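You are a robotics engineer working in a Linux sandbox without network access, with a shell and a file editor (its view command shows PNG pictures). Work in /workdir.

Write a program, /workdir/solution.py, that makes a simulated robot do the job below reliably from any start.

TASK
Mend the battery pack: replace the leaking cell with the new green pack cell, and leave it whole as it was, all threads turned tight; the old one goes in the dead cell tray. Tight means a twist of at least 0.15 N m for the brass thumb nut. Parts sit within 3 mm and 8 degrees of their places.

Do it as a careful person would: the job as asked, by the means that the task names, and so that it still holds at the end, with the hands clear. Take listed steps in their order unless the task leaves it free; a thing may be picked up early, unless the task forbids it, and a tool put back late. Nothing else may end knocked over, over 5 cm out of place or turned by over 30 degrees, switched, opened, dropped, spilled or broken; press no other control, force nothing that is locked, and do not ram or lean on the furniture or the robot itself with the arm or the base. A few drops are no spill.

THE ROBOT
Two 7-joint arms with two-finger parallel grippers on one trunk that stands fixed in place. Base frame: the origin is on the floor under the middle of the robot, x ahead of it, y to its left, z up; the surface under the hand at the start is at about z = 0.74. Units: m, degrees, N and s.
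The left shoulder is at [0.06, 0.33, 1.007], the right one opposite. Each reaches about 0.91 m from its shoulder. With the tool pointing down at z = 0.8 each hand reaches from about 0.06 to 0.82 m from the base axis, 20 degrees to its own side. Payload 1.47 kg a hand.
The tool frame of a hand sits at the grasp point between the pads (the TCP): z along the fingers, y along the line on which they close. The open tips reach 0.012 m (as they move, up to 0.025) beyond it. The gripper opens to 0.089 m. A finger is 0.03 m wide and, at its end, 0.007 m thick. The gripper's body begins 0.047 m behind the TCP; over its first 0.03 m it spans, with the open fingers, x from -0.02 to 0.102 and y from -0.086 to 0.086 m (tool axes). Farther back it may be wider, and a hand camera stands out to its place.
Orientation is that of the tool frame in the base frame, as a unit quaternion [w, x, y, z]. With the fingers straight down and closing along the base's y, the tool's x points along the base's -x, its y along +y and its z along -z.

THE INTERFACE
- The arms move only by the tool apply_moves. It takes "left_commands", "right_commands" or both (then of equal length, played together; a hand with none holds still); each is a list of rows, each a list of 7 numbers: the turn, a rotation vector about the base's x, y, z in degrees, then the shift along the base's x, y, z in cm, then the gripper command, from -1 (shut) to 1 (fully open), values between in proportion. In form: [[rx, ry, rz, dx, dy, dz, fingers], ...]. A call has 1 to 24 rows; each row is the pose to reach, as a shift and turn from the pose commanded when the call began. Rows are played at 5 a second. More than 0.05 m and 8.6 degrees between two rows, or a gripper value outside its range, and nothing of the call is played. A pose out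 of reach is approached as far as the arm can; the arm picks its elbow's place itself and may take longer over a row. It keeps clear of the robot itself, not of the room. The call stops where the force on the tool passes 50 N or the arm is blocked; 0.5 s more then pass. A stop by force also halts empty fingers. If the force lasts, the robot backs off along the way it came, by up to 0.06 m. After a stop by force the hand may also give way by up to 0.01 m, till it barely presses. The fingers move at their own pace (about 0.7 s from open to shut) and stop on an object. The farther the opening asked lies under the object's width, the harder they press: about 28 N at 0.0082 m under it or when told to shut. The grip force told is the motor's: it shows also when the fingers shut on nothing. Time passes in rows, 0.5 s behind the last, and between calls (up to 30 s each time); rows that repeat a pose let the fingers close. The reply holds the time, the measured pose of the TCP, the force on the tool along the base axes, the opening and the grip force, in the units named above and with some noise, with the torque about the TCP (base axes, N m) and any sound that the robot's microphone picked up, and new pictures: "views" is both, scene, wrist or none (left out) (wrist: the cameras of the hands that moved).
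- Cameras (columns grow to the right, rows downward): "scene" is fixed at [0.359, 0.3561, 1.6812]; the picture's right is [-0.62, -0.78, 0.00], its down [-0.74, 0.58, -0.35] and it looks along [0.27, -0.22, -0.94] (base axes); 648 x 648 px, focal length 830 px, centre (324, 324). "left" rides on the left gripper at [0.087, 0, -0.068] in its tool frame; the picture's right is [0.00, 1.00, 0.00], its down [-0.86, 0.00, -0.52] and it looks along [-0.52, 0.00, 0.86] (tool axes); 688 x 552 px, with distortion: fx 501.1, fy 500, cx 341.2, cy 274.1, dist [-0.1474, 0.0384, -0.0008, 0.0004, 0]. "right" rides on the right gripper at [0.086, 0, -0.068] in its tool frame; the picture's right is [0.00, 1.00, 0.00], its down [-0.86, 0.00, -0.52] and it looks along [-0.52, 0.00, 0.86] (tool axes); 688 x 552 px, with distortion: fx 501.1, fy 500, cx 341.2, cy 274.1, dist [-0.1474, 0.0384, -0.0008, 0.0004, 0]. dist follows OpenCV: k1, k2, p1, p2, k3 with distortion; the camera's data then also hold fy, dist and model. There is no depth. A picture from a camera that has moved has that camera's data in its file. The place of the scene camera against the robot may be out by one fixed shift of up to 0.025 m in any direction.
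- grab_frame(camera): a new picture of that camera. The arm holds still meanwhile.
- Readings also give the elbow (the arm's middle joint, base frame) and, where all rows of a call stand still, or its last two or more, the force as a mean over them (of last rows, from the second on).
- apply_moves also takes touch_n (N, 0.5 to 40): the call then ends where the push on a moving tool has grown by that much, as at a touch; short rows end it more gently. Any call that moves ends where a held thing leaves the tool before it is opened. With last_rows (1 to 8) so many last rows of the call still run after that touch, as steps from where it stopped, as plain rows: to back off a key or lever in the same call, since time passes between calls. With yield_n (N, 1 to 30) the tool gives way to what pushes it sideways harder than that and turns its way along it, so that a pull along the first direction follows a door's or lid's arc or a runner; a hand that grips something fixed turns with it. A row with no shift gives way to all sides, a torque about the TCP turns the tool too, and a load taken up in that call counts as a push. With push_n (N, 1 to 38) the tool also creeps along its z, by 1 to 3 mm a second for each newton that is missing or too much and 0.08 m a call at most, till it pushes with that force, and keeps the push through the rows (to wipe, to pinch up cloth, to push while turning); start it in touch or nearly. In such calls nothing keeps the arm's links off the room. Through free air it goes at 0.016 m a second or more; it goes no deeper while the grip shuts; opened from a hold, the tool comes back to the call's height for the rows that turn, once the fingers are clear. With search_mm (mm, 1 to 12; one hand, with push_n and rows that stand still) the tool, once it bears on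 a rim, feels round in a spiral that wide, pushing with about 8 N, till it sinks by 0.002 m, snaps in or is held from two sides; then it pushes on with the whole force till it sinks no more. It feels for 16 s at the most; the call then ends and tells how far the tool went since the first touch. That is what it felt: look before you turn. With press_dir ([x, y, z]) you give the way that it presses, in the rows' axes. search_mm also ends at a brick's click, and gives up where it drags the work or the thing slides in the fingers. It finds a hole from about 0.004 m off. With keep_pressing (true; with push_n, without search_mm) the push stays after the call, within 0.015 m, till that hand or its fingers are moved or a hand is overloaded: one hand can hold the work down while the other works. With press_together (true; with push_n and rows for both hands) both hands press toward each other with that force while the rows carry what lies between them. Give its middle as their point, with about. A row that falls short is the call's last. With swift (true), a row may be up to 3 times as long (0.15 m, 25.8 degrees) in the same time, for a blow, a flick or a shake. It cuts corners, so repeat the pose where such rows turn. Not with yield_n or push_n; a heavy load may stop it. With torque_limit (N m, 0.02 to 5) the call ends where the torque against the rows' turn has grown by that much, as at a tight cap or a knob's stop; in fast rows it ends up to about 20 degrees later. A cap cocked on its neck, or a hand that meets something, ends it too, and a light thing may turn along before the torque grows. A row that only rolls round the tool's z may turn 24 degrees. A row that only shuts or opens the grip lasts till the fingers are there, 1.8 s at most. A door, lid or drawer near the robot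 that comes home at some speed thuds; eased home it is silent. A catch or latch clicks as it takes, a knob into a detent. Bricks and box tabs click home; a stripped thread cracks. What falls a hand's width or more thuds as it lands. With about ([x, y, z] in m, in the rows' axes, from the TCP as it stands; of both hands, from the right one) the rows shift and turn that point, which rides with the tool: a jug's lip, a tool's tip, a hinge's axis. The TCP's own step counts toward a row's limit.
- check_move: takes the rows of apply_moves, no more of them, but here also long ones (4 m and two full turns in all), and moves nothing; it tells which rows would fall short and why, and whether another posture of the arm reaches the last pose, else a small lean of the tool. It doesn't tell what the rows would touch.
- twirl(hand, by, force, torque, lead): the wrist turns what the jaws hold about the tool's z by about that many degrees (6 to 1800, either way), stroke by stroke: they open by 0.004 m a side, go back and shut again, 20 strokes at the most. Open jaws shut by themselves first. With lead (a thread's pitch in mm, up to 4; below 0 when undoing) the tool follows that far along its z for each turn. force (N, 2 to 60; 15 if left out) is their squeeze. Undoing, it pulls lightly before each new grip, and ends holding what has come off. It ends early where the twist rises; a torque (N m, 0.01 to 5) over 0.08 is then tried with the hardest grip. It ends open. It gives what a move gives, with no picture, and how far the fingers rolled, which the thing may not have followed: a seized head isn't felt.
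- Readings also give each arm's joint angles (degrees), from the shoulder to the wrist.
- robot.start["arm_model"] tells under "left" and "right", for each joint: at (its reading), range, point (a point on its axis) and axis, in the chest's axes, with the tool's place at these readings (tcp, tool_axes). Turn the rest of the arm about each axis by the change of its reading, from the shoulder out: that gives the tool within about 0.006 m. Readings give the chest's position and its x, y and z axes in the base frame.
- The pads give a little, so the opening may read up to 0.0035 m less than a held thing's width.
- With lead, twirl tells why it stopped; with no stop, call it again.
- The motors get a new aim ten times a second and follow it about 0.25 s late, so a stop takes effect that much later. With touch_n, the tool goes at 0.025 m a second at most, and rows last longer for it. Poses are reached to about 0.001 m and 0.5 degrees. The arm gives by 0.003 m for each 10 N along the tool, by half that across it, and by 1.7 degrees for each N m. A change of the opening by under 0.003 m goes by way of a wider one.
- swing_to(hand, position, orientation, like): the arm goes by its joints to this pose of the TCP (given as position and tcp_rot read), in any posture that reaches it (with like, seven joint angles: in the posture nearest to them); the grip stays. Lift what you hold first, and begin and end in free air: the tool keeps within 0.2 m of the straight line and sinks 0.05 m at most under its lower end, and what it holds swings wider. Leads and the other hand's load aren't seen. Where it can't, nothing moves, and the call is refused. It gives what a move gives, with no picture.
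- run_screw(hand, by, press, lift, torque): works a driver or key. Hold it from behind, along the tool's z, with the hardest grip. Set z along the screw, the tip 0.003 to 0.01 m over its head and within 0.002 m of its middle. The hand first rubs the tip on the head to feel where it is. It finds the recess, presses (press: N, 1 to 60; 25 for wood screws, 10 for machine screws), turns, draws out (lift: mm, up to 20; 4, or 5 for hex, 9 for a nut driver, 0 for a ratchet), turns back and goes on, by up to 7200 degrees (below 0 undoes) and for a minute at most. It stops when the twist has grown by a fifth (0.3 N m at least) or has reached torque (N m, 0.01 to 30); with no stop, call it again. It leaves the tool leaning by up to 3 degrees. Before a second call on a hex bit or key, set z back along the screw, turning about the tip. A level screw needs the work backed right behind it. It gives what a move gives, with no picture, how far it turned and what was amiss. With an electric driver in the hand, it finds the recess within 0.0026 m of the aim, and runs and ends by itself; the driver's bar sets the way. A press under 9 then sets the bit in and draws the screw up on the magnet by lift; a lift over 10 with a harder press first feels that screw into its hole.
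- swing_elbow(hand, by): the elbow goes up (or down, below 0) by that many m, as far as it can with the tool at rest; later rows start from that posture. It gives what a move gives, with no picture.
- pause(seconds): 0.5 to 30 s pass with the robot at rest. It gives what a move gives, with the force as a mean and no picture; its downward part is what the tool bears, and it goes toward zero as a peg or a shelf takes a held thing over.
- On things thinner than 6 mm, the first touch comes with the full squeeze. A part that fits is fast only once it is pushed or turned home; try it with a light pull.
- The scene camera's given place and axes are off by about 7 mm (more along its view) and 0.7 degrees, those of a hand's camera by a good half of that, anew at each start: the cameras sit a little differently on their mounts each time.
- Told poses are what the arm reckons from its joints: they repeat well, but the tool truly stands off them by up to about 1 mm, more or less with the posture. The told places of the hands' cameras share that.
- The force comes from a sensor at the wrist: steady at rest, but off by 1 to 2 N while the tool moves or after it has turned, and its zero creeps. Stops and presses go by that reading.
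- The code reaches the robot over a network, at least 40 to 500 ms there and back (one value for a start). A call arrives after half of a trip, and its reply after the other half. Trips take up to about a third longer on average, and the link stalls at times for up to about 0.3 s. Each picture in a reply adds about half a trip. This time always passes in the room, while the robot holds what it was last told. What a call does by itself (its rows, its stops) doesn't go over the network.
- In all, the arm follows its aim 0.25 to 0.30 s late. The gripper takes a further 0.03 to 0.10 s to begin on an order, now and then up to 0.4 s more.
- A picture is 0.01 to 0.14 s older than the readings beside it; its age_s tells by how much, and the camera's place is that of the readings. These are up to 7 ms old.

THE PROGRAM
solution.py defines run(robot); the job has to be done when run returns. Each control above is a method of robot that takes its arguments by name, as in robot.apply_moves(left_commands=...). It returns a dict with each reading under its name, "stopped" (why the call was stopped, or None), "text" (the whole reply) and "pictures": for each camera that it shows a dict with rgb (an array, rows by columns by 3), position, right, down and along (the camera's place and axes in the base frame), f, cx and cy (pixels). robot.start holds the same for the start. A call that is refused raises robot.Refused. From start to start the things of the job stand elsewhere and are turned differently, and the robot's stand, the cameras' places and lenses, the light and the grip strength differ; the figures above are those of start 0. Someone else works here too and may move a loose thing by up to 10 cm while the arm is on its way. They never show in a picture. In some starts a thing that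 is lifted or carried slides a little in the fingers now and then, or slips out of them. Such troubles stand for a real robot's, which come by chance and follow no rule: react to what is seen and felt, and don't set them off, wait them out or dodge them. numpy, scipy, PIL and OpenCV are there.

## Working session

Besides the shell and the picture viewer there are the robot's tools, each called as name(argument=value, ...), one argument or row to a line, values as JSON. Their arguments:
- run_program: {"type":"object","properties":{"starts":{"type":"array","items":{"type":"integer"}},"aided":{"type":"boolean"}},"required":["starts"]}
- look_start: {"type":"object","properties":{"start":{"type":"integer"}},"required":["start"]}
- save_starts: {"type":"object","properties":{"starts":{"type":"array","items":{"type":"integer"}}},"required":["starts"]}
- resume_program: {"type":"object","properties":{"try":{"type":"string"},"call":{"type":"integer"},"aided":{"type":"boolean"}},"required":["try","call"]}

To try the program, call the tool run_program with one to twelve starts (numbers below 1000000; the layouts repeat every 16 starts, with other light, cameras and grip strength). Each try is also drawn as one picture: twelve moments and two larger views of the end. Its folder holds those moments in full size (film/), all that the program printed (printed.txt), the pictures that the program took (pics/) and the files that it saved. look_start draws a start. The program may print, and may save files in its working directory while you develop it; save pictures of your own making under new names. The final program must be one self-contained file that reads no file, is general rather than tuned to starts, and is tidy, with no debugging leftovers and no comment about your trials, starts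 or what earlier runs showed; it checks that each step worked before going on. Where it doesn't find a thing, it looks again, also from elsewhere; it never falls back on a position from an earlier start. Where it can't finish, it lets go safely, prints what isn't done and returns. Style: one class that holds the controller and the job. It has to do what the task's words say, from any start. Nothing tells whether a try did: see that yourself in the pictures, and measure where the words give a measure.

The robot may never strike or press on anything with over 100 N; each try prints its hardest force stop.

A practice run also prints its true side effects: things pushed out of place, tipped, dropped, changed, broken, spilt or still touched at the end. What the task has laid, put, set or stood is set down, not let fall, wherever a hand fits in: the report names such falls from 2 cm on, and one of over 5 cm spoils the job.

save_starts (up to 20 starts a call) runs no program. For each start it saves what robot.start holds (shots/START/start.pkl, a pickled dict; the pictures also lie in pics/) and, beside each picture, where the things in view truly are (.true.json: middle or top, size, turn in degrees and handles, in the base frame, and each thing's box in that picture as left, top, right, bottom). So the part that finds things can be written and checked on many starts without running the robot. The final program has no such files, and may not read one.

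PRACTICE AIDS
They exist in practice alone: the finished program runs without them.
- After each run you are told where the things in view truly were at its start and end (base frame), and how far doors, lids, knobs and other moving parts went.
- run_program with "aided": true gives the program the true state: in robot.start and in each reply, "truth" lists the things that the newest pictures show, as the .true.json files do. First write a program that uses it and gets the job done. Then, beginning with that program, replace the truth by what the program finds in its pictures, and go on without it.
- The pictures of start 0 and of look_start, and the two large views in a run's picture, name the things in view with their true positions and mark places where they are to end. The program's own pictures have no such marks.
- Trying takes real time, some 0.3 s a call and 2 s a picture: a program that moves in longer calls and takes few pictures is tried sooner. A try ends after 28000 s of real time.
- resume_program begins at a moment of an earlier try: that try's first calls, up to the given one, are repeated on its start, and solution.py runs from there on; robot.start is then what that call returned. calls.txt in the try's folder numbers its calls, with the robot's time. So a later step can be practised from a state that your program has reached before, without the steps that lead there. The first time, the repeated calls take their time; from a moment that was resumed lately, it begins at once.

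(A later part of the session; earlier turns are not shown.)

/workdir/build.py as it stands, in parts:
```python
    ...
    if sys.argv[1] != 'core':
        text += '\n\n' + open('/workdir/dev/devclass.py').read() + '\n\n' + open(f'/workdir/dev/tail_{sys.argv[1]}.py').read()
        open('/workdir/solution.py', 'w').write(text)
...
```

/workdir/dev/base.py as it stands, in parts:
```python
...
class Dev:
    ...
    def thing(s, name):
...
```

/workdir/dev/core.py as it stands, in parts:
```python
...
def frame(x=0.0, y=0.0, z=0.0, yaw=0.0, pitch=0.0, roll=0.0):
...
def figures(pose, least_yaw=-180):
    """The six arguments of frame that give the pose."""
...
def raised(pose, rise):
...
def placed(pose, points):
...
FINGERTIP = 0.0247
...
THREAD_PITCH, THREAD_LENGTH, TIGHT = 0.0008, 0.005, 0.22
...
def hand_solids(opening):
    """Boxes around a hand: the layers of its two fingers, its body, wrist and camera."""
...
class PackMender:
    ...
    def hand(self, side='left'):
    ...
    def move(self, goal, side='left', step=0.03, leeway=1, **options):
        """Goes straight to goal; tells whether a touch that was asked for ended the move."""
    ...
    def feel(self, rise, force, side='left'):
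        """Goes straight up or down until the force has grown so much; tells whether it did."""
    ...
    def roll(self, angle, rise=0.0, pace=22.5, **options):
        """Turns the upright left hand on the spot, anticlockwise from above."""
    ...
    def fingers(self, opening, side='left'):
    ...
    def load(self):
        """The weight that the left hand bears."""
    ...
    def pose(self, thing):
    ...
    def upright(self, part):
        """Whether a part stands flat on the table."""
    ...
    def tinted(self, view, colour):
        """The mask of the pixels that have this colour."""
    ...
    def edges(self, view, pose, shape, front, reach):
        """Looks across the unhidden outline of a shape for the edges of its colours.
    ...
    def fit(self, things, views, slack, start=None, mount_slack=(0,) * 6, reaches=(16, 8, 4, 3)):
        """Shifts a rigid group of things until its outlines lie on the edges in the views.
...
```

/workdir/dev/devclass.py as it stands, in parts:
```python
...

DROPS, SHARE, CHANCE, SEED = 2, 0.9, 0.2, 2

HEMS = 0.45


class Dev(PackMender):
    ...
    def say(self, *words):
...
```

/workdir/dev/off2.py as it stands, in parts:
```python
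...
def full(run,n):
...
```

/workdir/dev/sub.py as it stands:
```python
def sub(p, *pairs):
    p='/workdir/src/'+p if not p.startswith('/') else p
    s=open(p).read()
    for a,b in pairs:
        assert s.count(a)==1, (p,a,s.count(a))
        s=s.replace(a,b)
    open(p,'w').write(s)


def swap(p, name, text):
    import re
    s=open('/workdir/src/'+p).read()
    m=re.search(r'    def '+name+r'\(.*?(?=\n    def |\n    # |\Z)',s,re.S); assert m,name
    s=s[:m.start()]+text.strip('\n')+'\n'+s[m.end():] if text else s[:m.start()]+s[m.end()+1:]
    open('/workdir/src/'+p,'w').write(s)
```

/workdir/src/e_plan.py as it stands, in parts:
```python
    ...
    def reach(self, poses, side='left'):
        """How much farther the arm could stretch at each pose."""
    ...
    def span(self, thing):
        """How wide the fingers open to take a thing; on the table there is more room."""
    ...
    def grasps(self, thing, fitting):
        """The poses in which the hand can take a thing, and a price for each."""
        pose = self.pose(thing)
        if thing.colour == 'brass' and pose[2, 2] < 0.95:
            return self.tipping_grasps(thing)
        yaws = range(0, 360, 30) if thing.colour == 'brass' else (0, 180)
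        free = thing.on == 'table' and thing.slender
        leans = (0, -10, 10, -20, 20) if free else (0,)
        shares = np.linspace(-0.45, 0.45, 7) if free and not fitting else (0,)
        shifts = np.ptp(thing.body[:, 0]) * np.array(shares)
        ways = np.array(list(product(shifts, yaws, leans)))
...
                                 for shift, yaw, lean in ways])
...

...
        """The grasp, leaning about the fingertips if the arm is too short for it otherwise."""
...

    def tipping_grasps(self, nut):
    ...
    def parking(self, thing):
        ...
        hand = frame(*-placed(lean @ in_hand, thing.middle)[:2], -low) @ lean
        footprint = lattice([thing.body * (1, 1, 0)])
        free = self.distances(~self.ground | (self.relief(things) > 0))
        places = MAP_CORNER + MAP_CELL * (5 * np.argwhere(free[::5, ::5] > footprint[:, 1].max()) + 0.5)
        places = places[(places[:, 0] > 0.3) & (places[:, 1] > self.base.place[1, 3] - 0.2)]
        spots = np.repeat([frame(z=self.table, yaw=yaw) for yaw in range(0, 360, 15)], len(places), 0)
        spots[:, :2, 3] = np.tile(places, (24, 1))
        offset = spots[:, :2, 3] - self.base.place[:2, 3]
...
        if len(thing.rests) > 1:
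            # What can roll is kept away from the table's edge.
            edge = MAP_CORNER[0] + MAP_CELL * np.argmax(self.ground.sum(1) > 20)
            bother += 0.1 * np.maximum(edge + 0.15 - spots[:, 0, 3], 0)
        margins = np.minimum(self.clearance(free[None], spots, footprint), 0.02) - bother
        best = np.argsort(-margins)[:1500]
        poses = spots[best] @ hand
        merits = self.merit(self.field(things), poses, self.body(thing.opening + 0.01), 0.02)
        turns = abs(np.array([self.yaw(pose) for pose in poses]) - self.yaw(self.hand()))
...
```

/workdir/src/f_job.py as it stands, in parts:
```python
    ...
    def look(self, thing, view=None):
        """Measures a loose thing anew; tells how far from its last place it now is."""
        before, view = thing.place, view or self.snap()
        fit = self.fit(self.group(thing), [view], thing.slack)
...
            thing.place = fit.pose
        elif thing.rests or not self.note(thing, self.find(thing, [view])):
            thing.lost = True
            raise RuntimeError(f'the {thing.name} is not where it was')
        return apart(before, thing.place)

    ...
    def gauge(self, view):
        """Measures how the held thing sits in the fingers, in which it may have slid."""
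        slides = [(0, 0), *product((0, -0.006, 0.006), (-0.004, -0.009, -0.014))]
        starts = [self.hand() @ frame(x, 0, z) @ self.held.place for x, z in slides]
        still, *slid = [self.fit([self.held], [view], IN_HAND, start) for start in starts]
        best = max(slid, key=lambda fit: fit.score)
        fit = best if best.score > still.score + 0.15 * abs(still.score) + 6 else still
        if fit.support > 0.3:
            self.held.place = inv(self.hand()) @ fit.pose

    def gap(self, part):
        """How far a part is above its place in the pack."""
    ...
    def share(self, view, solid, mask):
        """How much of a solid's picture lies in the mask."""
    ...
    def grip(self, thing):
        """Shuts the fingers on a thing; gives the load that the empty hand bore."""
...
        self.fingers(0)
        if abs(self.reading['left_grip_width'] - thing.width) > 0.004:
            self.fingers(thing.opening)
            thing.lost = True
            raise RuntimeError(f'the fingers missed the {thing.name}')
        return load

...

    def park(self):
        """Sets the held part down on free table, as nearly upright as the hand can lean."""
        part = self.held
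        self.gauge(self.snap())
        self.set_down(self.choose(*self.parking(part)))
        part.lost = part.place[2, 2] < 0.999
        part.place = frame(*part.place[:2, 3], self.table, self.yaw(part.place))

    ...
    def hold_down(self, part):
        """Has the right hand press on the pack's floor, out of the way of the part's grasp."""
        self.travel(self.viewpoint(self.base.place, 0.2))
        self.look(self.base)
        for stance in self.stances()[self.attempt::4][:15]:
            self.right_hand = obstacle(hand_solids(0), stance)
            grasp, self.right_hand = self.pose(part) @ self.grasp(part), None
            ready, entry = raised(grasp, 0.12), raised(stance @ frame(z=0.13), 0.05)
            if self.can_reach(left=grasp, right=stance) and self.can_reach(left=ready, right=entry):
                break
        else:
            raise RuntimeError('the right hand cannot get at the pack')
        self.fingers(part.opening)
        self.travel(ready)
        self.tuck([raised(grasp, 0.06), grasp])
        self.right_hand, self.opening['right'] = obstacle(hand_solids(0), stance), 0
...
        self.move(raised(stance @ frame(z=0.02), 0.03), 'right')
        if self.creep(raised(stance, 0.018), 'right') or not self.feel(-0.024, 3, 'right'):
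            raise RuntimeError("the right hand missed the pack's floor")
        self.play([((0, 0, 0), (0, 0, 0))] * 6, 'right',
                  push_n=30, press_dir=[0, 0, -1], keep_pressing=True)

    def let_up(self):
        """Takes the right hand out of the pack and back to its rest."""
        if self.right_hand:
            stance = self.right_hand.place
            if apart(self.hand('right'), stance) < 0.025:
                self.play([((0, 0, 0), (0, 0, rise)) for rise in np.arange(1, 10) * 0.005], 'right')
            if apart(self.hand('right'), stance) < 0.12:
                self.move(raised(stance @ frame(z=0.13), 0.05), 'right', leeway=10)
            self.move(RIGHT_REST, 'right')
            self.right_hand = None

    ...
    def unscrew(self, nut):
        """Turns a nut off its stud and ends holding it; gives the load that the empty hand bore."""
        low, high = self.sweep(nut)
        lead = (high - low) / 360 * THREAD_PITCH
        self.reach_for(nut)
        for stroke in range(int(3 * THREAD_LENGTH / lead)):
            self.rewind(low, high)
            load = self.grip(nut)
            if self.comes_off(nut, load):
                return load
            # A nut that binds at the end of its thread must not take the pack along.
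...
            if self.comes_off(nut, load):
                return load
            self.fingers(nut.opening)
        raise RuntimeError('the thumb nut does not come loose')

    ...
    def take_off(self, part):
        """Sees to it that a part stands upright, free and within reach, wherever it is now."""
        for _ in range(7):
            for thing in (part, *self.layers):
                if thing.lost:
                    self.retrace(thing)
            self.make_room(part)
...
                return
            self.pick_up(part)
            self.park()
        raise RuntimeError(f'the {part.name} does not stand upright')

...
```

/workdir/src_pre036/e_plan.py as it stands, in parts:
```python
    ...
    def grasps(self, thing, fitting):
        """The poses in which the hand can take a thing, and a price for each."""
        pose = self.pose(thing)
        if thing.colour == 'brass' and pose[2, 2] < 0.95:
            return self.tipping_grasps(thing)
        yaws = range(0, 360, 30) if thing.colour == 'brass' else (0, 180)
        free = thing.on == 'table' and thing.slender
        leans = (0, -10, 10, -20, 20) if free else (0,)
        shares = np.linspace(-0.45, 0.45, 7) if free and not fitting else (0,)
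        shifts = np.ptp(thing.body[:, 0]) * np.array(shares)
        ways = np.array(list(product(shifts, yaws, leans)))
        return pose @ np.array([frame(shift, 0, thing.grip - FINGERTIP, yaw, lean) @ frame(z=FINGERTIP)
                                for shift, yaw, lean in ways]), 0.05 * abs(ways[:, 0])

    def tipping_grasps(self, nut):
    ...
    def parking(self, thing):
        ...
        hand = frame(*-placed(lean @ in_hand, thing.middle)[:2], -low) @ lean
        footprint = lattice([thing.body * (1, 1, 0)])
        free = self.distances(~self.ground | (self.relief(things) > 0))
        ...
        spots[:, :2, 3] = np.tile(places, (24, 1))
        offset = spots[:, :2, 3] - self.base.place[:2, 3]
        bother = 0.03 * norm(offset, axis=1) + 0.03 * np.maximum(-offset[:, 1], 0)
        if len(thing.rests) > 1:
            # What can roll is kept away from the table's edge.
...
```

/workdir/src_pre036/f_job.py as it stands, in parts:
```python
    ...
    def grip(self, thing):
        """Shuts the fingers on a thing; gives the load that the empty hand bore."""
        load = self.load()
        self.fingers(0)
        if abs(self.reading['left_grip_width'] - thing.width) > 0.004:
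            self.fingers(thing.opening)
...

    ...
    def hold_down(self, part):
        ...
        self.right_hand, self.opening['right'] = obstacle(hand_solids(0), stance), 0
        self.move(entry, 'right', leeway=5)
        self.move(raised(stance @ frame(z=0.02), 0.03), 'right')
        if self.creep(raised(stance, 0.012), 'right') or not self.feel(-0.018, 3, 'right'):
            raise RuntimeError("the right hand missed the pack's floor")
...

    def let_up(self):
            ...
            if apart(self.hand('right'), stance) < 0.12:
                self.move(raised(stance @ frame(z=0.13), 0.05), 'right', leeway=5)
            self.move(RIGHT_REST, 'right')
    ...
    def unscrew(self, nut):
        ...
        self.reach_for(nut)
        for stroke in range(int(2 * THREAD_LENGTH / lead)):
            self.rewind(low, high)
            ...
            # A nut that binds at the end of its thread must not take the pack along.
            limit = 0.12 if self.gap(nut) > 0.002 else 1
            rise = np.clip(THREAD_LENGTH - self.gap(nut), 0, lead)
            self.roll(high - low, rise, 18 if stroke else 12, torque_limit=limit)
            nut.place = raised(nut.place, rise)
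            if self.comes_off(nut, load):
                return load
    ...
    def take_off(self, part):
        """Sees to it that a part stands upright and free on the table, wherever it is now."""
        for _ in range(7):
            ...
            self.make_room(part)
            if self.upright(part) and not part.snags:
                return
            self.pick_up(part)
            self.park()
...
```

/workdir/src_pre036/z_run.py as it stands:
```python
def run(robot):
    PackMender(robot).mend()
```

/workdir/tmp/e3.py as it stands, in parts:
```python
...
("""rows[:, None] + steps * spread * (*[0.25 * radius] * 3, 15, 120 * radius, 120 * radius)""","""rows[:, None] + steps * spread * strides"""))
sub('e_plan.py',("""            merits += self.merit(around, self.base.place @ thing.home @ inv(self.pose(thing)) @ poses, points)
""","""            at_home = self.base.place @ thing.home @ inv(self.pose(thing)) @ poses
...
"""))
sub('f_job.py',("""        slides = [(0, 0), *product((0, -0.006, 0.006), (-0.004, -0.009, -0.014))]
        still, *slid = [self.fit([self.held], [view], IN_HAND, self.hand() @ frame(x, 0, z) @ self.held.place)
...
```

```bash
cd /workdir; cp -r src src_pre036; cat > tmp/ed36.py <<'EOF'
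import sys
sys.path.insert(0,'dev')
from sub import sub, swap
sub('f_job.py',
("""        if fit.support > 0.3:
            thing.place = fit.pose
        elif thing.rests or""",
"""        # Between the fingers, a nut can lie in too much shade for clear edges.
        if fit.support > 0.3 or (thing.colour == 'brass' and self.share(
                view, placed(fit.pose, thing.body), self.tinted(view, 'brass')) > 0.55):
            thing.place = fit.pose
        elif thing.rests or"""),
("""        load = self.load()
        self.fingers(0)
""","""        load = max(self.load(), -1)
        self.fingers(0)
"""),
("""        self.move(entry, 'right', leeway=5)""","""        self.move(entry, 'right', leeway=10)"""),
("""0.05), 'right', leeway=5)""","""0.05), 'right', leeway=10)"""),
("""raised(stance, 0.012), 'right') or not self.feel(-0.018, 3, 'right')""",
 """raised(stance, 0.018), 'right') or not self.feel(-0.024, 3, 'right')"""),
("""int(2 * THREAD_LENGTH / lead)""","""int(3 * THREAD_LENGTH / lead)"""),
("""            limit = 0.12 if self.gap(nut) > 0.002 else 1
            rise = np.clip(THREAD_LENGTH - self.gap(nut), 0, lead)
            self.roll(high - low, rise, 18 if stroke else 12, torque_limit=limit)
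            nut.place = raised(nut.place, rise)
""","""            left = max(THREAD_LENGTH - self.gap(nut), 0)
            limit = 0.12 if left < 0.0012 else 1
            self.roll(high - low, min(left, lead), 18 if stroke else 12, torque_limit=limit)
            nut.place = raised(nut.place, min(left, (self.yaw(self.hand()) - low) / 360 * THREAD_PITCH))
"""),
("""            if self.upright(part) and not part.snags:
                return
""","""            if self.upright(part) and not part.snags and self.reach(self.grasps(part, True)[0]).max() > 0:
                return
"""),
("""stands upright and free on the table, wherever it is now.""","""stands upright, free and within reach, wherever it is now."""),
)
sub('e_plan.py',
("""        return pose @ np.array([frame(shift, 0, thing.grip - FINGERTIP, yaw, lean) @ frame(z=FINGERTIP)
                                for shift, yaw, lean in ways]), 0.05 * abs(ways[:, 0])
""","""        poses = pose @ np.array([frame(shift, 0, thing.grip - FINGERTIP, yaw, lean) @ frame(z=FINGERTIP)
                                 for shift, yaw, lean in ways])
        if thing.on == 'table' and not fitting:
            poses = np.array([self.stretched(hand, self.span(thing)) for hand in poses])
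        return poses, 0.05 * abs(ways[:, 0]) + 0.03 * abs(poses[:, :3, 1] @ pose[:3, 2])

    def stretched(self, pose, opening):
        \"\"\"The grasp, leaning about the fingertips if the arm is too short for it otherwise.\"\"\"
        eased, tips = self.eased(pose), np.vstack(hand_solids(opening)[:2])[::2]
        before, after = placed(pose, tips), placed(eased, tips)
        return frame(*(before - after).mean(0)[:2], before[:, 2].min() - after[:, 2].min()) @ eased
"""),
("""        bother = 0.03 * norm(offset, axis=1) + 0.03 * np.maximum(-offset[:, 1], 0)
""","""        bother = (0.03 * norm(offset, axis=1) + 0.03 * np.maximum(-offset[:, 1], 0)
                  + 0.1 * np.maximum(0.1 - self.reach(spots @ hand), 0))
"""),
)
EOF
python tmp/ed36.py; python build.py core; awk 'length>108' src/*.py; cat dev/off3.py; cat dev/off2.py | head -40
```

```text
1579 lines
"""Offline views from a plain run's pictures."""
from off2 import *
import json, pics
def plain(run,n,m=None,width=0.04):
    f=f'runs/{run}/pics/{n:03d}_left'; j=json.load(open(f+'.json')); j['rgb']=cv2.imread(f+'.png')[...,::-1]
    hand=pics.hand(j); hand[:3,:3]=Rotation.from_matrix(hand[:3,:3]).as_matrix()
    m.hand=lambda side='left': hand
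    m.reading['left_grip_width']=width
    m.call=lambda *a,**k: {'pictures':{'left':j}}
    v=PackMender.snap(m); v.hand=hand; v.number=n
    return v
def numbers(run): return sorted(int(f.split('/')[-1].split('_')[0]) for f in glob.glob(f'runs/{run}/pics/*_left.json'))
def blank(run):
    m=mender(0); m.balance([plain(run,n,m) for n in numbers(run)[1:8]]); m.table=0.7405
    return m
from off import *
def upgrade(m):
    """Gives the things of an old saved state the present shapes."""
    for t in m.things:
        kind={'pack':BASE,'dead cell tray':TRAY,'new cell':CELL,'cell':CELL,'leaking cell':LEAKING_CELL,'clamp bar':BAR,'board':BOARD,'cover':COVER,'thumb nut':NUT}[t.name]
        n=new_thing(t.name,kind)
        for k,v in vars(n).items():
            if k not in ('home','place','on','lost','seated'): setattr(t,k,v)
    return m
def full(run,n):
    v=load('runs/'+run,n); m=mender(0)
    f=sorted(glob.glob(f'runs/{run}/state0[1-2]_*.bin'))[0]
    vars(m).update(pickle.loads(zlib.decompress(open(f,'rb').read())))
    vars(m).update(pickle.loads(zlib.decompress(v.state))); m.hand=lambda side='left': v.hand
    return upgrade(m),v
def truth(v,name):
    return [(t['centre'],t['yaw'],t['tilt']) for t in v.truth or [] if t['name']==name and 'centre' in t]
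```

```bash
cd /workdir; python - <<'EOF'
import sys
sys.path.insert(0,'dev')
from sub import sub
sub('f_job.py',
("""            if self.upright(part) and not part.snags and self.reach(self.grasps(part, True)[0]).max() > 0:
                return
""","""            near = self.reach(self.grasps(part, True)[0]).max() > -0.003
            if self.upright(part) and near and not part.snags:
                return
"""))
sub('/workdir/dev/devclass.py',
("DROPS, SHARE, CHANCE, SEED = 2,","DROPS, SHARE, CHANCE, SEED = 0,"),
("HEMS = 0.45","HEMS = 0\nFAR = 0.5"),
("""    def park(self):
        part = self.held
""","""    short = 0

    def reach(self, poses, side='left'):
        return super().reach(poses, side) - self.short * (side == 'left')

    def put_on(self, part):
        if not self.attempt and part.on == 'table' and not part.lost and self.rng.random() < FAR:
            beyond = self.rng.uniform(0.015, 0.05)
            self.short = self.reach(self.grasps(part, True)[0]).max() + beyond
            self.say('INJECT far', part.name, round(beyond, 3), 'short', round(self.short, 3))
        super().put_on(part)

    def park(self):
        part, self.short = self.held, 0
"""))
EOF
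python build.py all; python - <<'EOF'
import sys; sys.path.insert(0,'/workdir/dev')
import os; os.chdir('/workdir')
from off2 import *
m,v=full('034_start43',90)
for p in (m.board,m.cover,m.bars[1],m.nuts[0]):
    if p.on!='table': print(p.name,p.on); continue
    for yaw in (0,45,90):
        p.place=frame(0.757,0.044,m.table,yaw)
        poses,prices=m.grasps(p,False)
        i=np.argmin(prices-m.reach(poses).clip(None,0))
        print(p.name,yaw,m.reach(m.grasps(p,True)[0]).max().round(3),figures(inv(p.place)@poses[i]).round(4),prices[i].round(4),m.reach(poses)[i].round(4))
EOF
```

```text
1823 lines
board hand
cover 0 -0.048 [  -0.0044    0.0018    0.0776 -179.6244   10.1675    4.2202] 0.0022 0.0038
cover 45 -0.048 [  -0.0018    0.0043    0.0789 -179.6243    4.221    10.1671] 0.0053 0.0037
cover 90 -0.048 [  0.0018   0.0044   0.0789  -0.3707   4.1538 -10.1945] 0.0053 0.0037
clamp bar pack
thumb nut 0 -0.045 [ -0.0044   0.0018   0.0311 149.8578  10.8999  -1.49  ] 0.0008 0.0049
thumb nut 45 -0.045 [ -0.0018   0.0043   0.031  120.1353  10.9095   1.4167] 0.0007 0.0049
thumb nut 90 -0.045 [ 0.0018  0.0044  0.0311 59.8578 10.8999 -1.49  ] 0.0008 0.0049
```

```bash
cd /workdir; python - <<'EOF'
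import sys
sys.path.insert(0,'dev')
from sub import sub
sub('/workdir/dev/devclass.py',
("""        return super().reach(poses, side) - self.short * (side == 'left')
""","""        faked = sys._getframe(1).f_code.co_name == 'take_off' or sys._getframe(2).f_code.co_name == 'stretched'
        return super().reach(poses, side) - self.short * faked
"""),
("""        if not self.attempt and part.on == 'table'""","""        self.short *= bool(self.attempt)
        if not self.attempt and part.on == 'table'"""))
EOF
python build.py all
```

```text
1825 lines
```

run_program(
  starts=[100,101,102,106,44,45,47,48],
  aided=true,
)

```text
start 100: the program ran to its end; ended at 1843 s after 867 calls; force stops 0; side effects: none; picture: runs/036_start100/film.png
truly, at the start (base frame, m): battery pack base middle [0.437, 0.313, 0.776], turned -91.0 degrees; battery pack cover middle [0.437, 0.313, 0.789], turned -91.0 degrees; green pack cell middle [0.613, 0.268, 0.749], turned 105.0 degrees; brass thumb nut middle [0.439, 0.377, 0.809], turned -91.0 degrees; brass thumb nut middle [0.436, 0.249, 0.809], turned -91.0 degrees; dead cell tray top [0.606, 0.495, 0.744], turned 90.0 degrees; yellow banana lead middle [0.408, -0.02, 0.742]; yellow rig plug middle [0.519, 0.006, 0.745], turned 90.0 degrees; battery box switch middle [0.636, -0.019, 0.827], turned to -12.0 degrees (shut -12.0, open 12.0); yellow rig plug middle [0.519, -0.046, 0.745], turned 90.0 degrees; black banana lead middle [0.416, -0.13, 0.742]; black rig plug middle [0.527, -0.104, 0.745], turned 90.0 degrees; battery box middle [0.666, -0.02, 0.782], turned -90.0 degrees; dead cell tray middle [0.606, 0.495, 0.752], turned -90.0 degrees; black rig plug middle [0.527, -0.156, 0.745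], turned 90.0 degrees; spare cell holder middle [0.616, 0.37, 0.749], turned -90.0 degrees
truly, at the end (base frame, m): battery pack base middle [0.439, 0.313, 0.776], turned -91.0 degrees; battery pack cover middle [0.439, 0.313, 0.789], turned -91.0 degrees; brass thumb nut middle [0.44, 0.377, 0.809], turned 40.0 degrees; brass thumb nut middle [0.438, 0.249, 0.809], turned 14.0 degrees; leaking cell middle [0.604, 0.483, 0.753], turned 90.0 degrees; dead cell tray top [0.606, 0.495, 0.744], turned 90.0 degrees; spare cell holder middle [0.616, 0.37, 0.749], turned -90.0 degrees; dead cell tray middle [0.606, 0.495, 0.752], turned -90.0 degrees; converter middle [0.666, -0.308, 0.787], turned -90.0 degrees; load box middle [0.666, -0.468, 0.789], turned -90.0 degrees; yellow rig plug middle [0.519, 0.006, 0.745], turned 90.0 degrees; black banana lead middle [0.416, -0.13, 0.742]; yellow banana lead middle [0.408, -0.02, 0.742]; battery pack leaflet middle [0.836, 0.289, 0.873], turned -91.0 degrees; battery box switch middle [0.636, -0.019, 0.827], turned to -12.0 degrees (shut -12.0, open 12.0); yellow rig plug middle [0.519, -0.046, 0.745], turned 90.0 degrees
truly, parts that move: battery box switch turns from -12 (shut) to 12 (open) degrees: -12 at the start, -12 to -12 on the way, -12 at the end
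The pack is mended.

start 101: the program ran to its end; ended at 1665 s after 881 calls; force stops 0; side effects: none; picture: runs/036_start101/film.png
truly, at the start (base frame, m): battery pack base middle [0.537, 0.157, 0.776], turned -71.0 degrees; battery pack cover middle [0.537, 0.157, 0.789], turned -71.0 degrees; green pack cell middle [0.735, 0.218, 0.752], turned -68.0 degrees; brass thumb nut middle [0.516, 0.217, 0.809], turned -71.0 degrees; brass thumb nut middle [0.557, 0.096, 0.809], turned -71.0 degrees; dead cell tray top [0.706, 0.445, 0.744], turned 90.0 degrees; yellow banana lead middle [0.508, -0.07, 0.742]; yellow rig plug middle [0.619, -0.044, 0.745], turned 90.0 degrees; yellow rig plug middle [0.619, -0.096, 0.745], turned 90.0 degrees; black banana lead middle [0.516, -0.18, 0.742]; battery box switch middle [0.736, -0.069, 0.827], turned to -12.0 degrees (shut -12.0, open 12.0); black rig plug middle [0.627, -0.154, 0.745], turned 90.0 degrees; black rig plug middle [0.627, -0.206, 0.745], turned 90.0 degrees; battery box middle [0.766, -0.07, 0.782], turned -90.0 degrees; red rig plug middle [0.623, -0.265, 0.745], turned 90.0 degrees; ammeter middle [0.766, -0.202, 0.802], turned -90.0 degrees
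truly, at the end (base frame, m): battery pack base middle [0.535, 0.157, 0.776], turned -71.0 degrees; battery pack cover middle [0.536, 0.157, 0.789], turned -72.0 degrees; brass thumb nut middle [0.514, 0.218, 0.809], turned 20.0 degrees; brass thumb nut middle [0.555, 0.097, 0.809], turned 19.0 degrees; leaking cell middle [0.703, 0.431, 0.753], turned 90.0 degrees; dead cell tray top [0.706, 0.445, 0.744], turned 90.0 degrees; spare cell holder middle [0.686, 0.214, 0.749], turned -113.0 degrees; yellow rig plug middle [0.619, -0.044, 0.745], turned 90.0 degrees; yellow banana lead middle [0.508, -0.07, 0.742]; battery box switch middle [0.736, -0.069, 0.827], turned to -12.0 degrees (shut -12.0, open 12.0); yellow rig plug middle [0.619, -0.096, 0.745], turned 90.0 degrees; battery box middle [0.766, -0.07, 0.782], turned -90.0 degrees; dead cell tray middle [0.706, 0.445, 0.752], turned -90.0 degrees; black banana lead middle [0.516, -0.18, 0.742]; black rig plug middle [0.627, -0.154, 0.745], turned 90.0 degrees; black rig plug middle [0.627, -0.206, 0.745], turned 90.0 degrees
truly, parts that move: battery box switch turns from -12 (shut) to 12 (open) degrees: -12 at the start, -12 to -12 on the way, -12 at the end
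The pack is mended.

start 102: the program ran to its end; ended at 959 s after 604 calls; force stops 0; side effects: none; picture: runs/036_start102/film.png
truly, at the start (base frame, m): battery pack base middle [0.446, 0.224, 0.776], turned -126.0 degrees; battery pack cover middle [0.446, 0.224, 0.789], turned -126.0 degrees; green pack cell middle [0.425, 0.392, 0.749], turned 170.0 degrees; brass thumb nut middle [0.483, 0.276, 0.809], turned -126.0 degrees; brass thumb nut middle [0.408, 0.172, 0.809], turned -126.0 degrees; dead cell tray top [0.506, 0.545, 0.744], turned 90.0 degrees; battery box switch middle [0.536, 0.031, 0.827], turned to -12.0 degrees (shut -12.0, open 12.0); battery box middle [0.566, 0.03, 0.782], turned -90.0 degrees; ammeter middle [0.566, -0.102, 0.802], turned -90.0 degrees; yellow rig plug middle [0.419, 0.004, 0.745], turned 90.0 degrees; yellow rig plug middle [0.419, 0.056, 0.745], turned 90.0 degrees; black rig plug middle [0.427, -0.054, 0.745], turned 90.0 degrees; dead cell tray middle [0.506, 0.545, 0.752], turned -90.0 degrees; black rig plug middle [0.427, -0.106, 0.745], turned 90.0 degrees; spare cell holder middle [0.516, 0.42, 0.749], turned -90.0 degrees; yellow banana lead middle [0.308, 0.03, 0.742]
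truly, at the end (base frame, m): battery pack base middle [0.439, 0.214, 0.776], turned -124.0 degrees; battery pack cover middle [0.331, 0.512, 0.773], turned -135.0 degrees; green pack cell middle [0.412, 0.233, 0.761], turned -124.0 degrees; green pack cell middle [0.44, 0.214, 0.761], turned -124.0 degrees; green pack cell middle [0.467, 0.196, 0.761], turned -123.0 degrees; cell clamp bar middle [0.312, 0.343, 0.745], turned 150.0 degrees; cell clamp bar middle [0.301, 0.213, 0.745], turned -150.0 degrees; protection board middle [0.591, 0.223, 0.75], turned -105.0 degrees; brass thumb nut middle [0.35, 0.282, 0.747], turned 144.0 degrees; brass thumb nut middle [0.552, 0.303, 0.747], turned 54.0 degrees; spare cell holder middle [0.516, 0.42, 0.749], turned -90.0 degrees; load box middle [0.566, -0.418, 0.789], turned -90.0 degrees; converter middle [0.566, -0.258, 0.787], turned -90.0 degrees; yellow rig plug middle [0.419, 0.056, 0.745], turned 90.0 degrees; yellow banana lead middle [0.308, 0.03, 0.742]; red rig plug middle [0.423, -0.165, 0.745], turned 90.0 degrees
truly, parts that move: battery box switch turns from -12 (shut) to 12 (open) degrees: -12 at the start, -12 to -12 on the way, -12 at the end
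Trying to fit the clamp bar: the left hand fell short of its goal
Trying to fit the clamp bar: the left hand fell short of its goal
Trying to fit the clamp bar: the left hand fell short of its goal
Trying to fit the clamp bar: the left hand fell short of its goal
Trying to fit the clamp bar: the left hand fell short of its goal
Trying to fit the clamp bar: the left hand fell short of its goal
Trying to fit the clamp bar: the left hand fell short of its goal
Trying to fit the clamp bar: the left hand fell short of its goal
Not done: fit the clamp bar, fit the clamp bar, fit the board, fit the cover, tighten the thumb nut, tighten the thumb nut, tighten the thumb nut, push the pack back, draw the hands back

start 106: the program ran to its end; ended at 1795 s after 899 calls; force stops 0; side effects: none; picture: runs/036_start106/film.png
truly, at the start (base frame, m): battery pack base middle [0.63, 0.212, 0.776], turned -107.0 degrees; battery pack cover middle [0.63, 0.212, 0.789], turned -107.0 degrees; green pack cell middle [0.718, 0.523, 0.749], turned -163.0 degrees; brass thumb nut middle [0.649, 0.274, 0.809], turned -107.0 degrees; brass thumb nut middle [0.612, 0.151, 0.809], turned -107.0 degrees; dead cell tray top [0.822, 0.213, 0.744], turned 173.0 degrees; yellow banana lead middle [0.558, -0.02, 0.742]; black banana lead middle [0.566, -0.13, 0.742]; yellow rig plug middle [0.669, -0.046, 0.745], turned 90.0 degrees; yellow rig plug middle [0.669, 0.006, 0.745], turned 90.0 degrees; black rig plug middle [0.677, -0.104, 0.745], turned 90.0 degrees; spare cell holder middle [0.766, 0.37, 0.749], turned -90.0 degrees; black rig plug middle [0.677, -0.156, 0.745], turned 90.0 degrees
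truly, at the end (base frame, m): battery pack base middle [0.632, 0.212, 0.776], turned -107.0 degrees; battery pack cover middle [0.633, 0.212, 0.789], turned -107.0 degrees; brass thumb nut middle [0.65, 0.273, 0.809], turned -5.0 degrees; brass thumb nut middle [0.613, 0.151, 0.809], turned 162.0 degrees; leaking cell middle [0.807, 0.218, 0.753], turned 174.0 degrees; dead cell tray top [0.822, 0.213, 0.744], turned 173.0 degrees; dead cell tray middle [0.822, 0.213, 0.752], turned -7.0 degrees; spare cell holder middle [0.766, 0.37, 0.749], turned -90.0 degrees; yellow rig plug middle [0.669, 0.006, 0.745], turned 90.0 degrees; battery box switch middle [0.786, -0.019, 0.827], turned to -12.0 degrees (shut -12.0, open 12.0); yellow banana lead middle [0.558, -0.02, 0.742]; yellow rig plug middle [0.669, -0.046, 0.745], turned 90.0 degrees; battery box middle [0.816, -0.02, 0.782], turned -90.0 degrees; black rig plug middle [0.677, -0.104, 0.745], turned 90.0 degrees; battery pack leaflet middle [1.013, 0.262, 0.873], turned -87.0 degrees; black banana lead middle [0.566, -0.13, 0.742]
truly, parts that move: battery box switch turns from -12 (shut) to 12 (open) degrees: -12 at the start, -12 to -12 on the way, -12 at the end
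The pack is mended.

start 44: the program ran to its end; ended at 2353 s after 1159 calls; force stops 0; side effects: none; picture: runs/036_start44/film.png
truly, at the start (base frame, m): battery pack base middle [0.556, 0.08, 0.776], turned -103.0 degrees; battery pack cover middle [0.556, 0.08, 0.789], turned -103.0 degrees; green pack cell middle [0.499, 0.313, 0.749], turned 48.0 degrees; brass thumb nut middle [0.571, 0.142, 0.809], turned -103.0 degrees; brass thumb nut middle [0.541, 0.018, 0.809], turned -103.0 degrees; dead cell tray top [0.656, 0.445, 0.744], turned 90.0 degrees; dead cell tray middle [0.656, 0.445, 0.752], turned -90.0 degrees; spare cell holder middle [0.666, 0.32, 0.749], turned -90.0 degrees; yellow banana lead middle [0.458, -0.07, 0.742]; black banana lead middle [0.466, -0.18, 0.742]; yellow rig plug middle [0.569, -0.096, 0.745], turned 90.0 degrees; yellow rig plug middle [0.569, -0.044, 0.745], turned 90.0 degrees; black rig plug middle [0.577, -0.154, 0.745], turned 90.0 degrees; battery box switch middle [0.686, -0.069, 0.827], turned to -12.0 degrees (shut -12.0, open 12.0); black rig plug middle [0.577, -0.206, 0.745], turned 90.0 degrees; battery pack leaflet middle [0.83, 0.244, 0.873], turned -86.0 degrees
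truly, at the end (base frame, m): battery pack base middle [0.555, 0.08, 0.776], turned -104.0 degrees; battery pack cover middle [0.556, 0.082, 0.789], turned -103.0 degrees; brass thumb nut middle [0.57, 0.143, 0.809], turned 20.0 degrees; brass thumb nut middle [0.54, 0.018, 0.809], turned 61.0 degrees; leaking cell middle [0.652, 0.428, 0.753], turned 90.0 degrees; dead cell tray top [0.656, 0.445, 0.744], turned 90.0 degrees; yellow rig plug middle [0.569, -0.044, 0.745], turned 90.0 degrees; battery box switch middle [0.686, -0.069, 0.827], turned to -12.0 degrees (shut -12.0, open 12.0); yellow rig plug middle [0.569, -0.096, 0.745], turned 90.0 degrees; yellow banana lead middle [0.458, -0.07, 0.742]; battery box middle [0.716, -0.07, 0.782], turned -90.0 degrees; spare cell holder middle [0.666, 0.32, 0.749], turned -90.0 degrees; black rig plug middle [0.577, -0.154, 0.745], turned 90.0 degrees; battery pack leaflet middle [0.83, 0.244, 0.873], turned -86.0 degrees; black banana lead middle [0.466, -0.18, 0.742]; red rig plug middle [0.573, -0.265, 0.745], turned 90.0 degrees
truly, parts that move: battery box switch turns from -12 (shut) to 12 (open) degrees: -12 at the start, -12 to -12 on the way, -12 at the end
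Trying to fit the new cell: the new cell slipped out of the fingers
Trying to fit the new cell: the new cell slipped out of the fingers
Trying to tighten the thumb nut: the thumb nut does not get tight
Trying to tighten the thumb nut: the pack is not where it was
Trying to tighten the thumb nut: the thumb nut is not where it was
The pack is mended.

start 45: the program ran to its end; ended at 1041 s after 538 calls; force stops 0; side effects: none; picture: runs/036_start45/film.png
truly, at the start (base frame, m): battery pack base middle [0.498, 0.053, 0.776], turned -112.0 degrees; battery pack cover middle [0.498, 0.053, 0.789], turned -112.0 degrees; green pack cell middle [0.656, 0.099, 0.749], turned -98.0 degrees; brass thumb nut middle [0.523, 0.112, 0.809], turned -112.0 degrees; brass thumb nut middle [0.474, -0.006, 0.809], turned -112.0 degrees; dead cell tray top [0.656, 0.395, 0.744], turned 90.0 degrees; yellow banana lead middle [0.458, -0.12, 0.742]; black banana lead middle [0.466, -0.23, 0.742]; yellow rig plug middle [0.569, -0.094, 0.745], turned 90.0 degrees; yellow rig plug middle [0.569, -0.146, 0.745], turned 90.0 degrees; battery box switch middle [0.686, -0.119, 0.827], turned to -12.0 degrees (shut -12.0, open 12.0); black rig plug middle [0.577, -0.204, 0.745], turned 90.0 degrees; black rig plug middle [0.577, -0.256, 0.745], turned 90.0 degrees; red rig plug middle [0.573, -0.315, 0.745], turned 90.0 degrees
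truly, at the end (base frame, m): battery pack base middle [0.495, 0.051, 0.776], turned -109.0 degrees; battery pack cover middle [0.54, 0.241, 0.773], turned -105.0 degrees; green pack cell middle [0.464, 0.062, 0.761], turned -109.0 degrees; green pack cell middle [0.656, 0.099, 0.749], turned -98.0 degrees; green pack cell middle [0.526, 0.04, 0.761], turned -109.0 degrees; cell clamp bar middle [0.411, 0.27, 0.745], turned -150.0 degrees; cell clamp bar middle [0.431, 0.34, 0.745], turned -150.0 degrees; brass thumb nut middle [0.601, -0.019, 0.747], turned 5.0 degrees; leaking cell middle [0.495, 0.051, 0.764], turned -109.0 degrees; dead cell tray top [0.656, 0.395, 0.744], turned 90.0 degrees; yellow rig plug middle [0.569, -0.094, 0.745], turned 90.0 degrees; yellow banana lead middle [0.458, -0.12, 0.742]; battery box switch middle [0.686, -0.119, 0.827], turned to -12.0 degrees (shut -12.0, open 12.0); yellow rig plug middle [0.569, -0.146, 0.745], turned 90.0 degrees; battery box middle [0.716, -0.12, 0.782], turned -90.0 degrees; spare cell holder middle [0.666, 0.27, 0.749], turned -90.0 degrees
truly, parts that move: battery box switch turns from -12 (shut) to 12 (open) degrees: -12 at the start, -12 to -12 on the way, -12 at the end
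Trying to put the leaking cell in the tray: the leaking cell slipped out of the fingers
Trying to put the leaking cell in the tray: the leaking cell does not come off
Trying to put the leaking cell in the tray: the leaking cell does not come off
Trying to put the leaking cell in the tray: the leaking cell does not come off
Trying to put the leaking cell in the tray: the leaking cell does not come off
Trying to put the leaking cell in the tray: the leaking cell does not come off
Trying to put the leaking cell in the tray: the leaking cell does not come off
Trying to put the leaking cell in the tray: the leaking cell does not come off
Not done: put the leaking cell in the tray, fit the new cell, fit the clamp bar, fit the clamp bar, fit the board, fit the cover, tighten the thumb nut, tighten the thumb nut, tighten the thumb nut, push the pack back, draw the hands back

start 47: the program ran to its end; ended at 1695 s after 908 calls; force stops 0; side effects: none; picture: runs/036_start47/film.png
truly, at the start (base frame, m): battery pack base middle [0.515, 0.077, 0.776], turned -130.0 degrees; battery pack cover middle [0.515, 0.077, 0.789], turned -130.0 degrees; green pack cell middle [0.631, 0.222, 0.749], turned 1.0 degrees; brass thumb nut middle [0.556, 0.126, 0.809], turned -130.0 degrees; brass thumb nut middle [0.474, 0.028, 0.809], turned -130.0 degrees; dead cell tray top [0.556, 0.395, 0.744], turned 90.0 degrees; battery box switch middle [0.586, -0.119, 0.827], turned to -12.0 degrees (shut -12.0, open 12.0); yellow rig plug middle [0.469, -0.094, 0.745], turned 90.0 degrees; yellow banana lead middle [0.358, -0.12, 0.742]; yellow rig plug middle [0.469, -0.146, 0.745], turned 90.0 degrees; spare cell holder middle [0.566, 0.27, 0.749], turned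 -90.0 degrees; battery box middle [0.616, -0.12, 0.782], turned -90.0 degrees; black rig plug middle [0.477, -0.204, 0.745], turned 90.0 degrees; dead cell tray middle [0.556, 0.395, 0.752], turned -90.0 degrees; black banana lead middle [0.366, -0.23, 0.742]; black rig plug middle [0.477, -0.256, 0.745], turned 90.0 degrees
truly, at the end (base frame, m): battery pack base middle [0.516, 0.078, 0.776], turned -131.0 degrees; battery pack cover middle [0.517, 0.077, 0.789], turned -131.0 degrees; brass thumb nut middle [0.557, 0.127, 0.809], turned -34.0 degrees; brass thumb nut middle [0.474, 0.029, 0.809], turned -94.0 degrees; leaking cell middle [0.553, 0.381, 0.753], turned 90.0 degrees; dead cell tray top [0.556, 0.395, 0.744], turned 90.0 degrees; battery box switch middle [0.586, -0.119, 0.827], turned to -12.0 degrees (shut -12.0, open 12.0); spare cell holder middle [0.566, 0.27, 0.749], turned -90.0 degrees; yellow rig plug middle [0.469, -0.094, 0.745], turned 90.0 degrees; battery box middle [0.616, -0.12, 0.782], turned -90.0 degrees; battery pack leaflet middle [0.811, 0.163, 0.873], turned -91.0 degrees; yellow rig plug middle [0.469, -0.146, 0.745], turned 90.0 degrees; red rig plug middle [0.473, -0.315, 0.745], turned 90.0 degrees; black rig plug middle [0.477, -0.256, 0.745], turned 90.0 degrees; yellow banana lead middle [0.358, -0.12, 0.742]; converter middle [0.616, -0.408, 0.787], turned -90.0 degrees
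truly, parts that move: battery box switch turns from -12 (shut) to 12 (open) degrees: -12 at the start, -12 to -12 on the way, -12 at the end
Trying to take off the thumb nut: the thumb nut slipped out of the fingers
Trying to fit the clamp bar: the left hand fell short of its goal
The pack is mended.

start 48: the program ran to its end; ended at 1789 s after 891 calls; force stops 0; side effects: none; picture: runs/036_start48/film.png
truly, at the start (base frame, m): battery pack base middle [0.538, 0.198, 0.776], turned -110.0 degrees; battery pack cover middle [0.538, 0.198, 0.789], turned -110.0 degrees; green pack cell middle [0.57, 0.024, 0.749], turned -68.0 degrees; brass thumb nut middle [0.56, 0.258, 0.809], turned -110.0 degrees; brass thumb nut middle [0.517, 0.138, 0.809], turned -110.0 degrees; dead cell tray top [0.656, 0.395, 0.744], turned 90.0 degrees; yellow banana lead middle [0.458, -0.12, 0.742]; yellow rig plug middle [0.569, -0.094, 0.745], turned 90.0 degrees; battery box switch middle [0.686, -0.119, 0.827], turned to -12.0 degrees (shut -12.0, open 12.0); yellow rig plug middle [0.569, -0.146, 0.745], turned 90.0 degrees; black rig plug middle [0.577, -0.204, 0.745], turned 90.0 degrees; black banana lead middle [0.466, -0.23, 0.742]; battery box middle [0.716, -0.12, 0.782], turned -90.0 degrees; dead cell tray middle [0.656, 0.395, 0.752], turned -90.0 degrees; black rig plug middle [0.577, -0.256, 0.745], turned 90.0 degrees; spare cell holder middle [0.666, 0.27, 0.749], turned -90.0 degrees
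truly, at the end (base frame, m): battery pack base middle [0.539, 0.198, 0.776], turned -110.0 degrees; battery pack cover middle [0.54, 0.198, 0.789], turned -110.0 degrees; brass thumb nut middle [0.56, 0.258, 0.809], turned -13.0 degrees; brass thumb nut middle [0.517, 0.137, 0.809], turned -12.0 degrees; leaking cell middle [0.657, 0.371, 0.753], turned 90.0 degrees; dead cell tray top [0.656, 0.394, 0.744], turned 90.0 degrees; spare cell holder middle [0.666, 0.27, 0.749], turned -90.0 degrees; dead cell tray middle [0.656, 0.394, 0.752], turned -90.0 degrees; black banana lead middle [0.466, -0.23, 0.742]; red rig plug middle [0.573, -0.315, 0.745], turned 90.0 degrees; battery pack leaflet middle [0.871, 0.186, 0.873], turned -81.0 degrees; yellow rig plug middle [0.569, -0.094, 0.745], turned 90.0 degrees; black rig plug middle [0.577, -0.204, 0.745], turned 90.0 degrees; battery box switch middle [0.686, -0.119, 0.827], turned to -12.0 degrees (shut -12.0, open 12.0); yellow banana lead middle [0.458, -0.12, 0.742]; converter middle [0.716, -0.408, 0.787], turned -90.0 degrees
truly, parts that move: battery box switch turns from -12 (shut) to 12 (open) degrees: -12 at the start, -12 to -12 on the way, -12 at the end
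Trying to fit the clamp bar: the clamp bar is not where it was
The pack is mended.
```

```bash
cd /workdir; cat dev/t.sh; grep -n "TROUBLE\|INJECT" runs/036_start*/log.txt | cut -c1-170; dev/t.sh 036_start102 1 22 14 | cut -c1-230
```

```text
#!/bin/bash
# t.sh run k before after [width]: the lines round the k-th TROUBLE
n=$(grep -n TROUBLE /workdir/runs/$1/log.txt | sed -n $2p | cut -d: -f1)
sed -n $((n-$3)),$((n+$4))p /workdir/runs/$1/log.txt | grep -v "every row\|VIEW\|settle" | sed -E 's/ t=[0-9.]+//; s/(<[a-z_]+)<[a-z_<]+/\1/; s/ T[-0-9.]+ / /; s/stopped in row ([0-9]+) \((left|right) hand\):?/r\1/; s/(\.[0-9]{4})[0-9]+/\1/g' | cut -c1-${5:-200}
runs/036_start100/log.txt:611:INJECT far new cell 0.021 short 0.197
runs/036_start100/log.txt:732:INJECT far clamp bar 0.03 short 0.425
runs/036_start100/log.txt:853:INJECT far cover 0.036 short 0.33
runs/036_start101/log.txt:610:INJECT far new cell 0.018 short 0.086
runs/036_start101/log.txt:767:INJECT far board 0.045 short 0.093
runs/036_start101/log.txt:838:INJECT far cover 0.037 short 0.3
runs/036_start102/log.txt:588:INJECT far new cell 0.041 short 0.46
runs/036_start102/log.txt:665:INJECT far clamp bar 0.043 short 0.534
runs/036_start102/log.txt:674:TROUBLE the left hand fell short of its goal
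runs/036_start102/log.txt:692:TROUBLE the left hand fell short of its goal
runs/036_start102/log.txt:712:TROUBLE the left hand fell short of its goal
runs/036_start102/log.txt:732:TROUBLE the left hand fell short of its goal
runs/036_start102/log.txt:752:TROUBLE the left hand fell short of its goal
runs/036_start102/log.txt:772:TROUBLE the left hand fell short of its goal
runs/036_start102/log.txt:794:TROUBLE the left hand fell short of its goal
runs/036_start102/log.txt:819:TROUBLE the left hand fell short of its goal
runs/036_start106/log.txt:605:INJECT far new cell 0.018 short 0.128
runs/036_start106/log.txt:849:INJECT far cover 0.021 short 0.221
runs/036_start44/log.txt:612:TROUBLE the new cell slipped out of the fingers
runs/036_start44/log.txt:645:TROUBLE the new cell slipped out of the fingers
runs/036_start44/log.txt:788:INJECT far board 0.03 short 0.382
runs/036_start44/log.txt:1023:TROUBLE the thumb nut does not get tight
runs/036_start44/log.txt:1196:TROUBLE the pack is not where it was
runs/036_start44/log.txt:1247:TROUBLE the thumb nut is not where it was
runs/036_start45/log.txt:542:TROUBLE the leaking cell slipped out of the fingers
runs/036_start45/log.txt:579:TROUBLE the leaking cell does not come off
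runs/036_start45/log.txt:607:TROUBLE the leaking cell does not come off
runs/036_start45/log.txt:634:TROUBLE the leaking cell does not come off
runs/036_start45/log.txt:661:TROUBLE the leaking cell does not come off
runs/036_start45/log.txt:693:TROUBLE the leaking cell does not come off
runs/036_start45/log.txt:724:TROUBLE the leaking cell does not come off
runs/036_start45/log.txt:756:TROUBLE the leaking cell does not come off
runs/036_start47/log.txt:327:TROUBLE the thumb nut slipped out of the fingers
runs/036_start47/log.txt:647:INJECT far clamp bar 0.049 short 0.527
runs/036_start47/log.txt:658:TROUBLE the left hand fell short of its goal
runs/036_start47/log.txt:744:INJECT far clamp bar 0.02 short 0.097
runs/036_start47/log.txt:860:INJECT far cover 0.018 short 0.356
runs/036_start47/log.txt:1051:INJECT far thumb nut 0.039 short 0.333
runs/036_start48/log.txt:643:TROUBLE the clamp bar is not where it was
runs/036_start48/log.txt:738:INJECT far board 0.025 short 0.377
runs/036_start48/log.txt:806:INJECT far cover 0.032 short 0.321
runs/036_start48/log.txt:880:INJECT far thumb nut 0.029 short 0.101
456 move<creep [14, 2.5] l[0.4376 0.2114 0.8018 | -123.7 -0.7 0.4] F[0.0, 0.0, -0.5] w0.018 sw25 j99,25,-80,142,40,41,44
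   gauge new cell v52 [-0.0010 0.0010 -0.0304 | 179.8 -0.6 0.0] d[0.2 0.2 0.2] sup 0.92 score 56/63
   fit pack(table) v[52] [0.4390 0.2113 0.7403 | -123.7 0.0 0.0] sup 0.68 seen 0.62 d [0.0007 0.0006 0.0000 | -0.1 0.0 0.0]
458 feel<seat [24, 15] l[0.4380 0.2114 0.7835 | -123.7 -0.6 0.3] F[-1.1, -0.2, 1.4] w0.018 sw25 j93,26,-73,142,44,39,42 HEARD snap STOP r19
   gap of new cell: 0.80 mm
459 fingers<release [2] l[0.4380 0.2114 0.7835 | -123.7 -0.6 0.3] F[-0.1, 0.0, 0.0] w0.0219 sw25 j93,26,-73,142,44,39,42
460 move<touch_top [2] l[0.4384 0.2113 0.8068 | -123.7 -0.0 -0.2] F[-0.1, 0.0, 0.1] w0.0219 sw25 j100,25,-81,141,38,42,46
461 fingers<touch_top [2] l[0.4385 0.2115 0.8068 | -123.7 -0.0 -0.2] F[0.0, 0.1, 0.1] w0.0 sw25 j100,25,-81,141,38,42,46
462 feel<touch_top [24, 15] l[0.4390 0.2111 0.7942 | -123.5 -0.1 -0.2] F[-0.6, 0.1, 2.1] w0.0 sw25 j96,26,-76,141,40,40,44 STOP r16
463 move<touch_top [4] l[0.4384 0.2112 0.8148 | -123.7 -0.1 -0.2] F[0.0, -0.2, -0.1] w0.0 sw25 j103,24,-84,141,37,43,46
   top of new cell: -1.20 mm
== STEP 11 fit the clamp bar call 463
INJECT far clamp bar 0.043 short 0.534
464 fingers<reach_for [2] l[0.4385 0.2112 0.8148 | -123.7 -0.1 -0.2] F[-0.1, -0.1, -0.1] w0.0207 sw25 j103,24,-84,141,37,43,46
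   chose [0.2950 0.3227 0.7724 | -117.3 15.9 11.9] [0.0048 0.0045 0.0044 0.0041]
466 move<travel [3] l[0.4386 0.2113 0.8705 | -123.7 0.1 0.1] F[0.1, -0.2, -0.1] w0.0207 sw28 j118,27,-102,139,34,53,48
467 move<travel [8] l[0.3081 0.3135 0.8708 | -118.1 14.5 10.9] F[0.5, -0.5, 0.0] w0.0207 sw55 j158,71,-131,178,47,55,41
468 tuck<move swing_elbow['left', 0.0847] l[0.3084 0.3132 0.8705 | -118.1 14.5 10.8] F[0.2, -0.4, 0.0] w0.0207 sw26 j175,60,-155,180,16,43,61
469 move<travel [2] l[0.3028 0.3170 0.8719 | -117.5 15.0 11.0] F[0.3, -0.3, 0.2] w0.0207 sw28 j176,64,-155,181,16,45,62
470 move<travel [2] l[0.3030 0.3169 0.8721 | -117.5 15.0 11.0] F[0.5, -0.2, 0.1] w0.0207 sw27 j176,63,-155,181,16,45,61
TROUBLE the left hand fell short of its goal
471 move<recover [5] l[0.3024 0.3180 0.9104 | -117.5 15.0 11.0] F[0.6, -0.2, 0.1] w0.0207 sw38 j169,70,-153,176,20,56,55
472 check left hand would fall short: row 2, 3, 4 (row 2: the arm would meet the robot's body; short by 0.026 m and 0.0 degrees; another posture of the arm reaches the last pose)
473 check left hand would fall short: row 4 (row 4: the arm would meet the robot's body; short by 0.022 m and 32.0 degrees; another posture of the arm reaches the last pose)
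474 check left hand would fall short: row 2, 3, 4 (row 2: the arm would meet the robot's body; short by 0.026 m and 0.0 degrees; another posture of the arm reaches the last pose)
475 check left hand would fall short: row 2, 3, 4 (row 2: the arm would meet the robot's body; short by 0.025 m and 0.0 degrees; another posture of the arm reaches the last pose)
476 check left hand would fall short: row 4 (row 4: the arm would meet the robot's body; short by 0.023 m and 31.0 degrees; another posture of the arm reaches the last pose)
477 check left hand would fall short: row 2, 3, 4 (row 2: the arm would meet the robot's body; short by 0.022 m and 2.0 degrees; another posture of the arm reaches the last pose)
478 check left hand would fall short: row 4 (row 4: joint 1, 4 at its end (1 is at the shoulder); short by 0.025 m and 32.0 degrees; another posture of the arm reaches the last pose)
479 check left hand would fall short: row 4 (row 4: the arm would meet the robot's body; short by 0.032 m and 43.0 degrees; another posture of the arm reaches the last pose)
480 check left hand would fall short: row 2, 3, 4 (row 2: the arm would meet the robot's body; short by 0.034 m and 3.0 degrees; another posture of the arm reaches the last pose)
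481 check left hand would fall short: row 2, 3, 4 (row 2: the arm would meet the robot's body; short by 0.032 m and 2.0 degrees; another posture of the arm reaches the last pose)
482 check left hand would fall short: row 2, 3, 4 (row 2: the arm would meet the robot's body; short by 0.032 m and 2.0 degrees; another posture of the arm reaches the last pose)
483 check left hand would fall short: row 2, 3, 4 (row 2: the arm would meet the robot's body; short by 0.032 m and 2.0 degrees; another posture of the arm reaches the last pose)
   chose [0.2950 0.3227 0.7724 | -117.3 15.9 11.9] [0.0048 0.0045 0.0045 0.0041]
```

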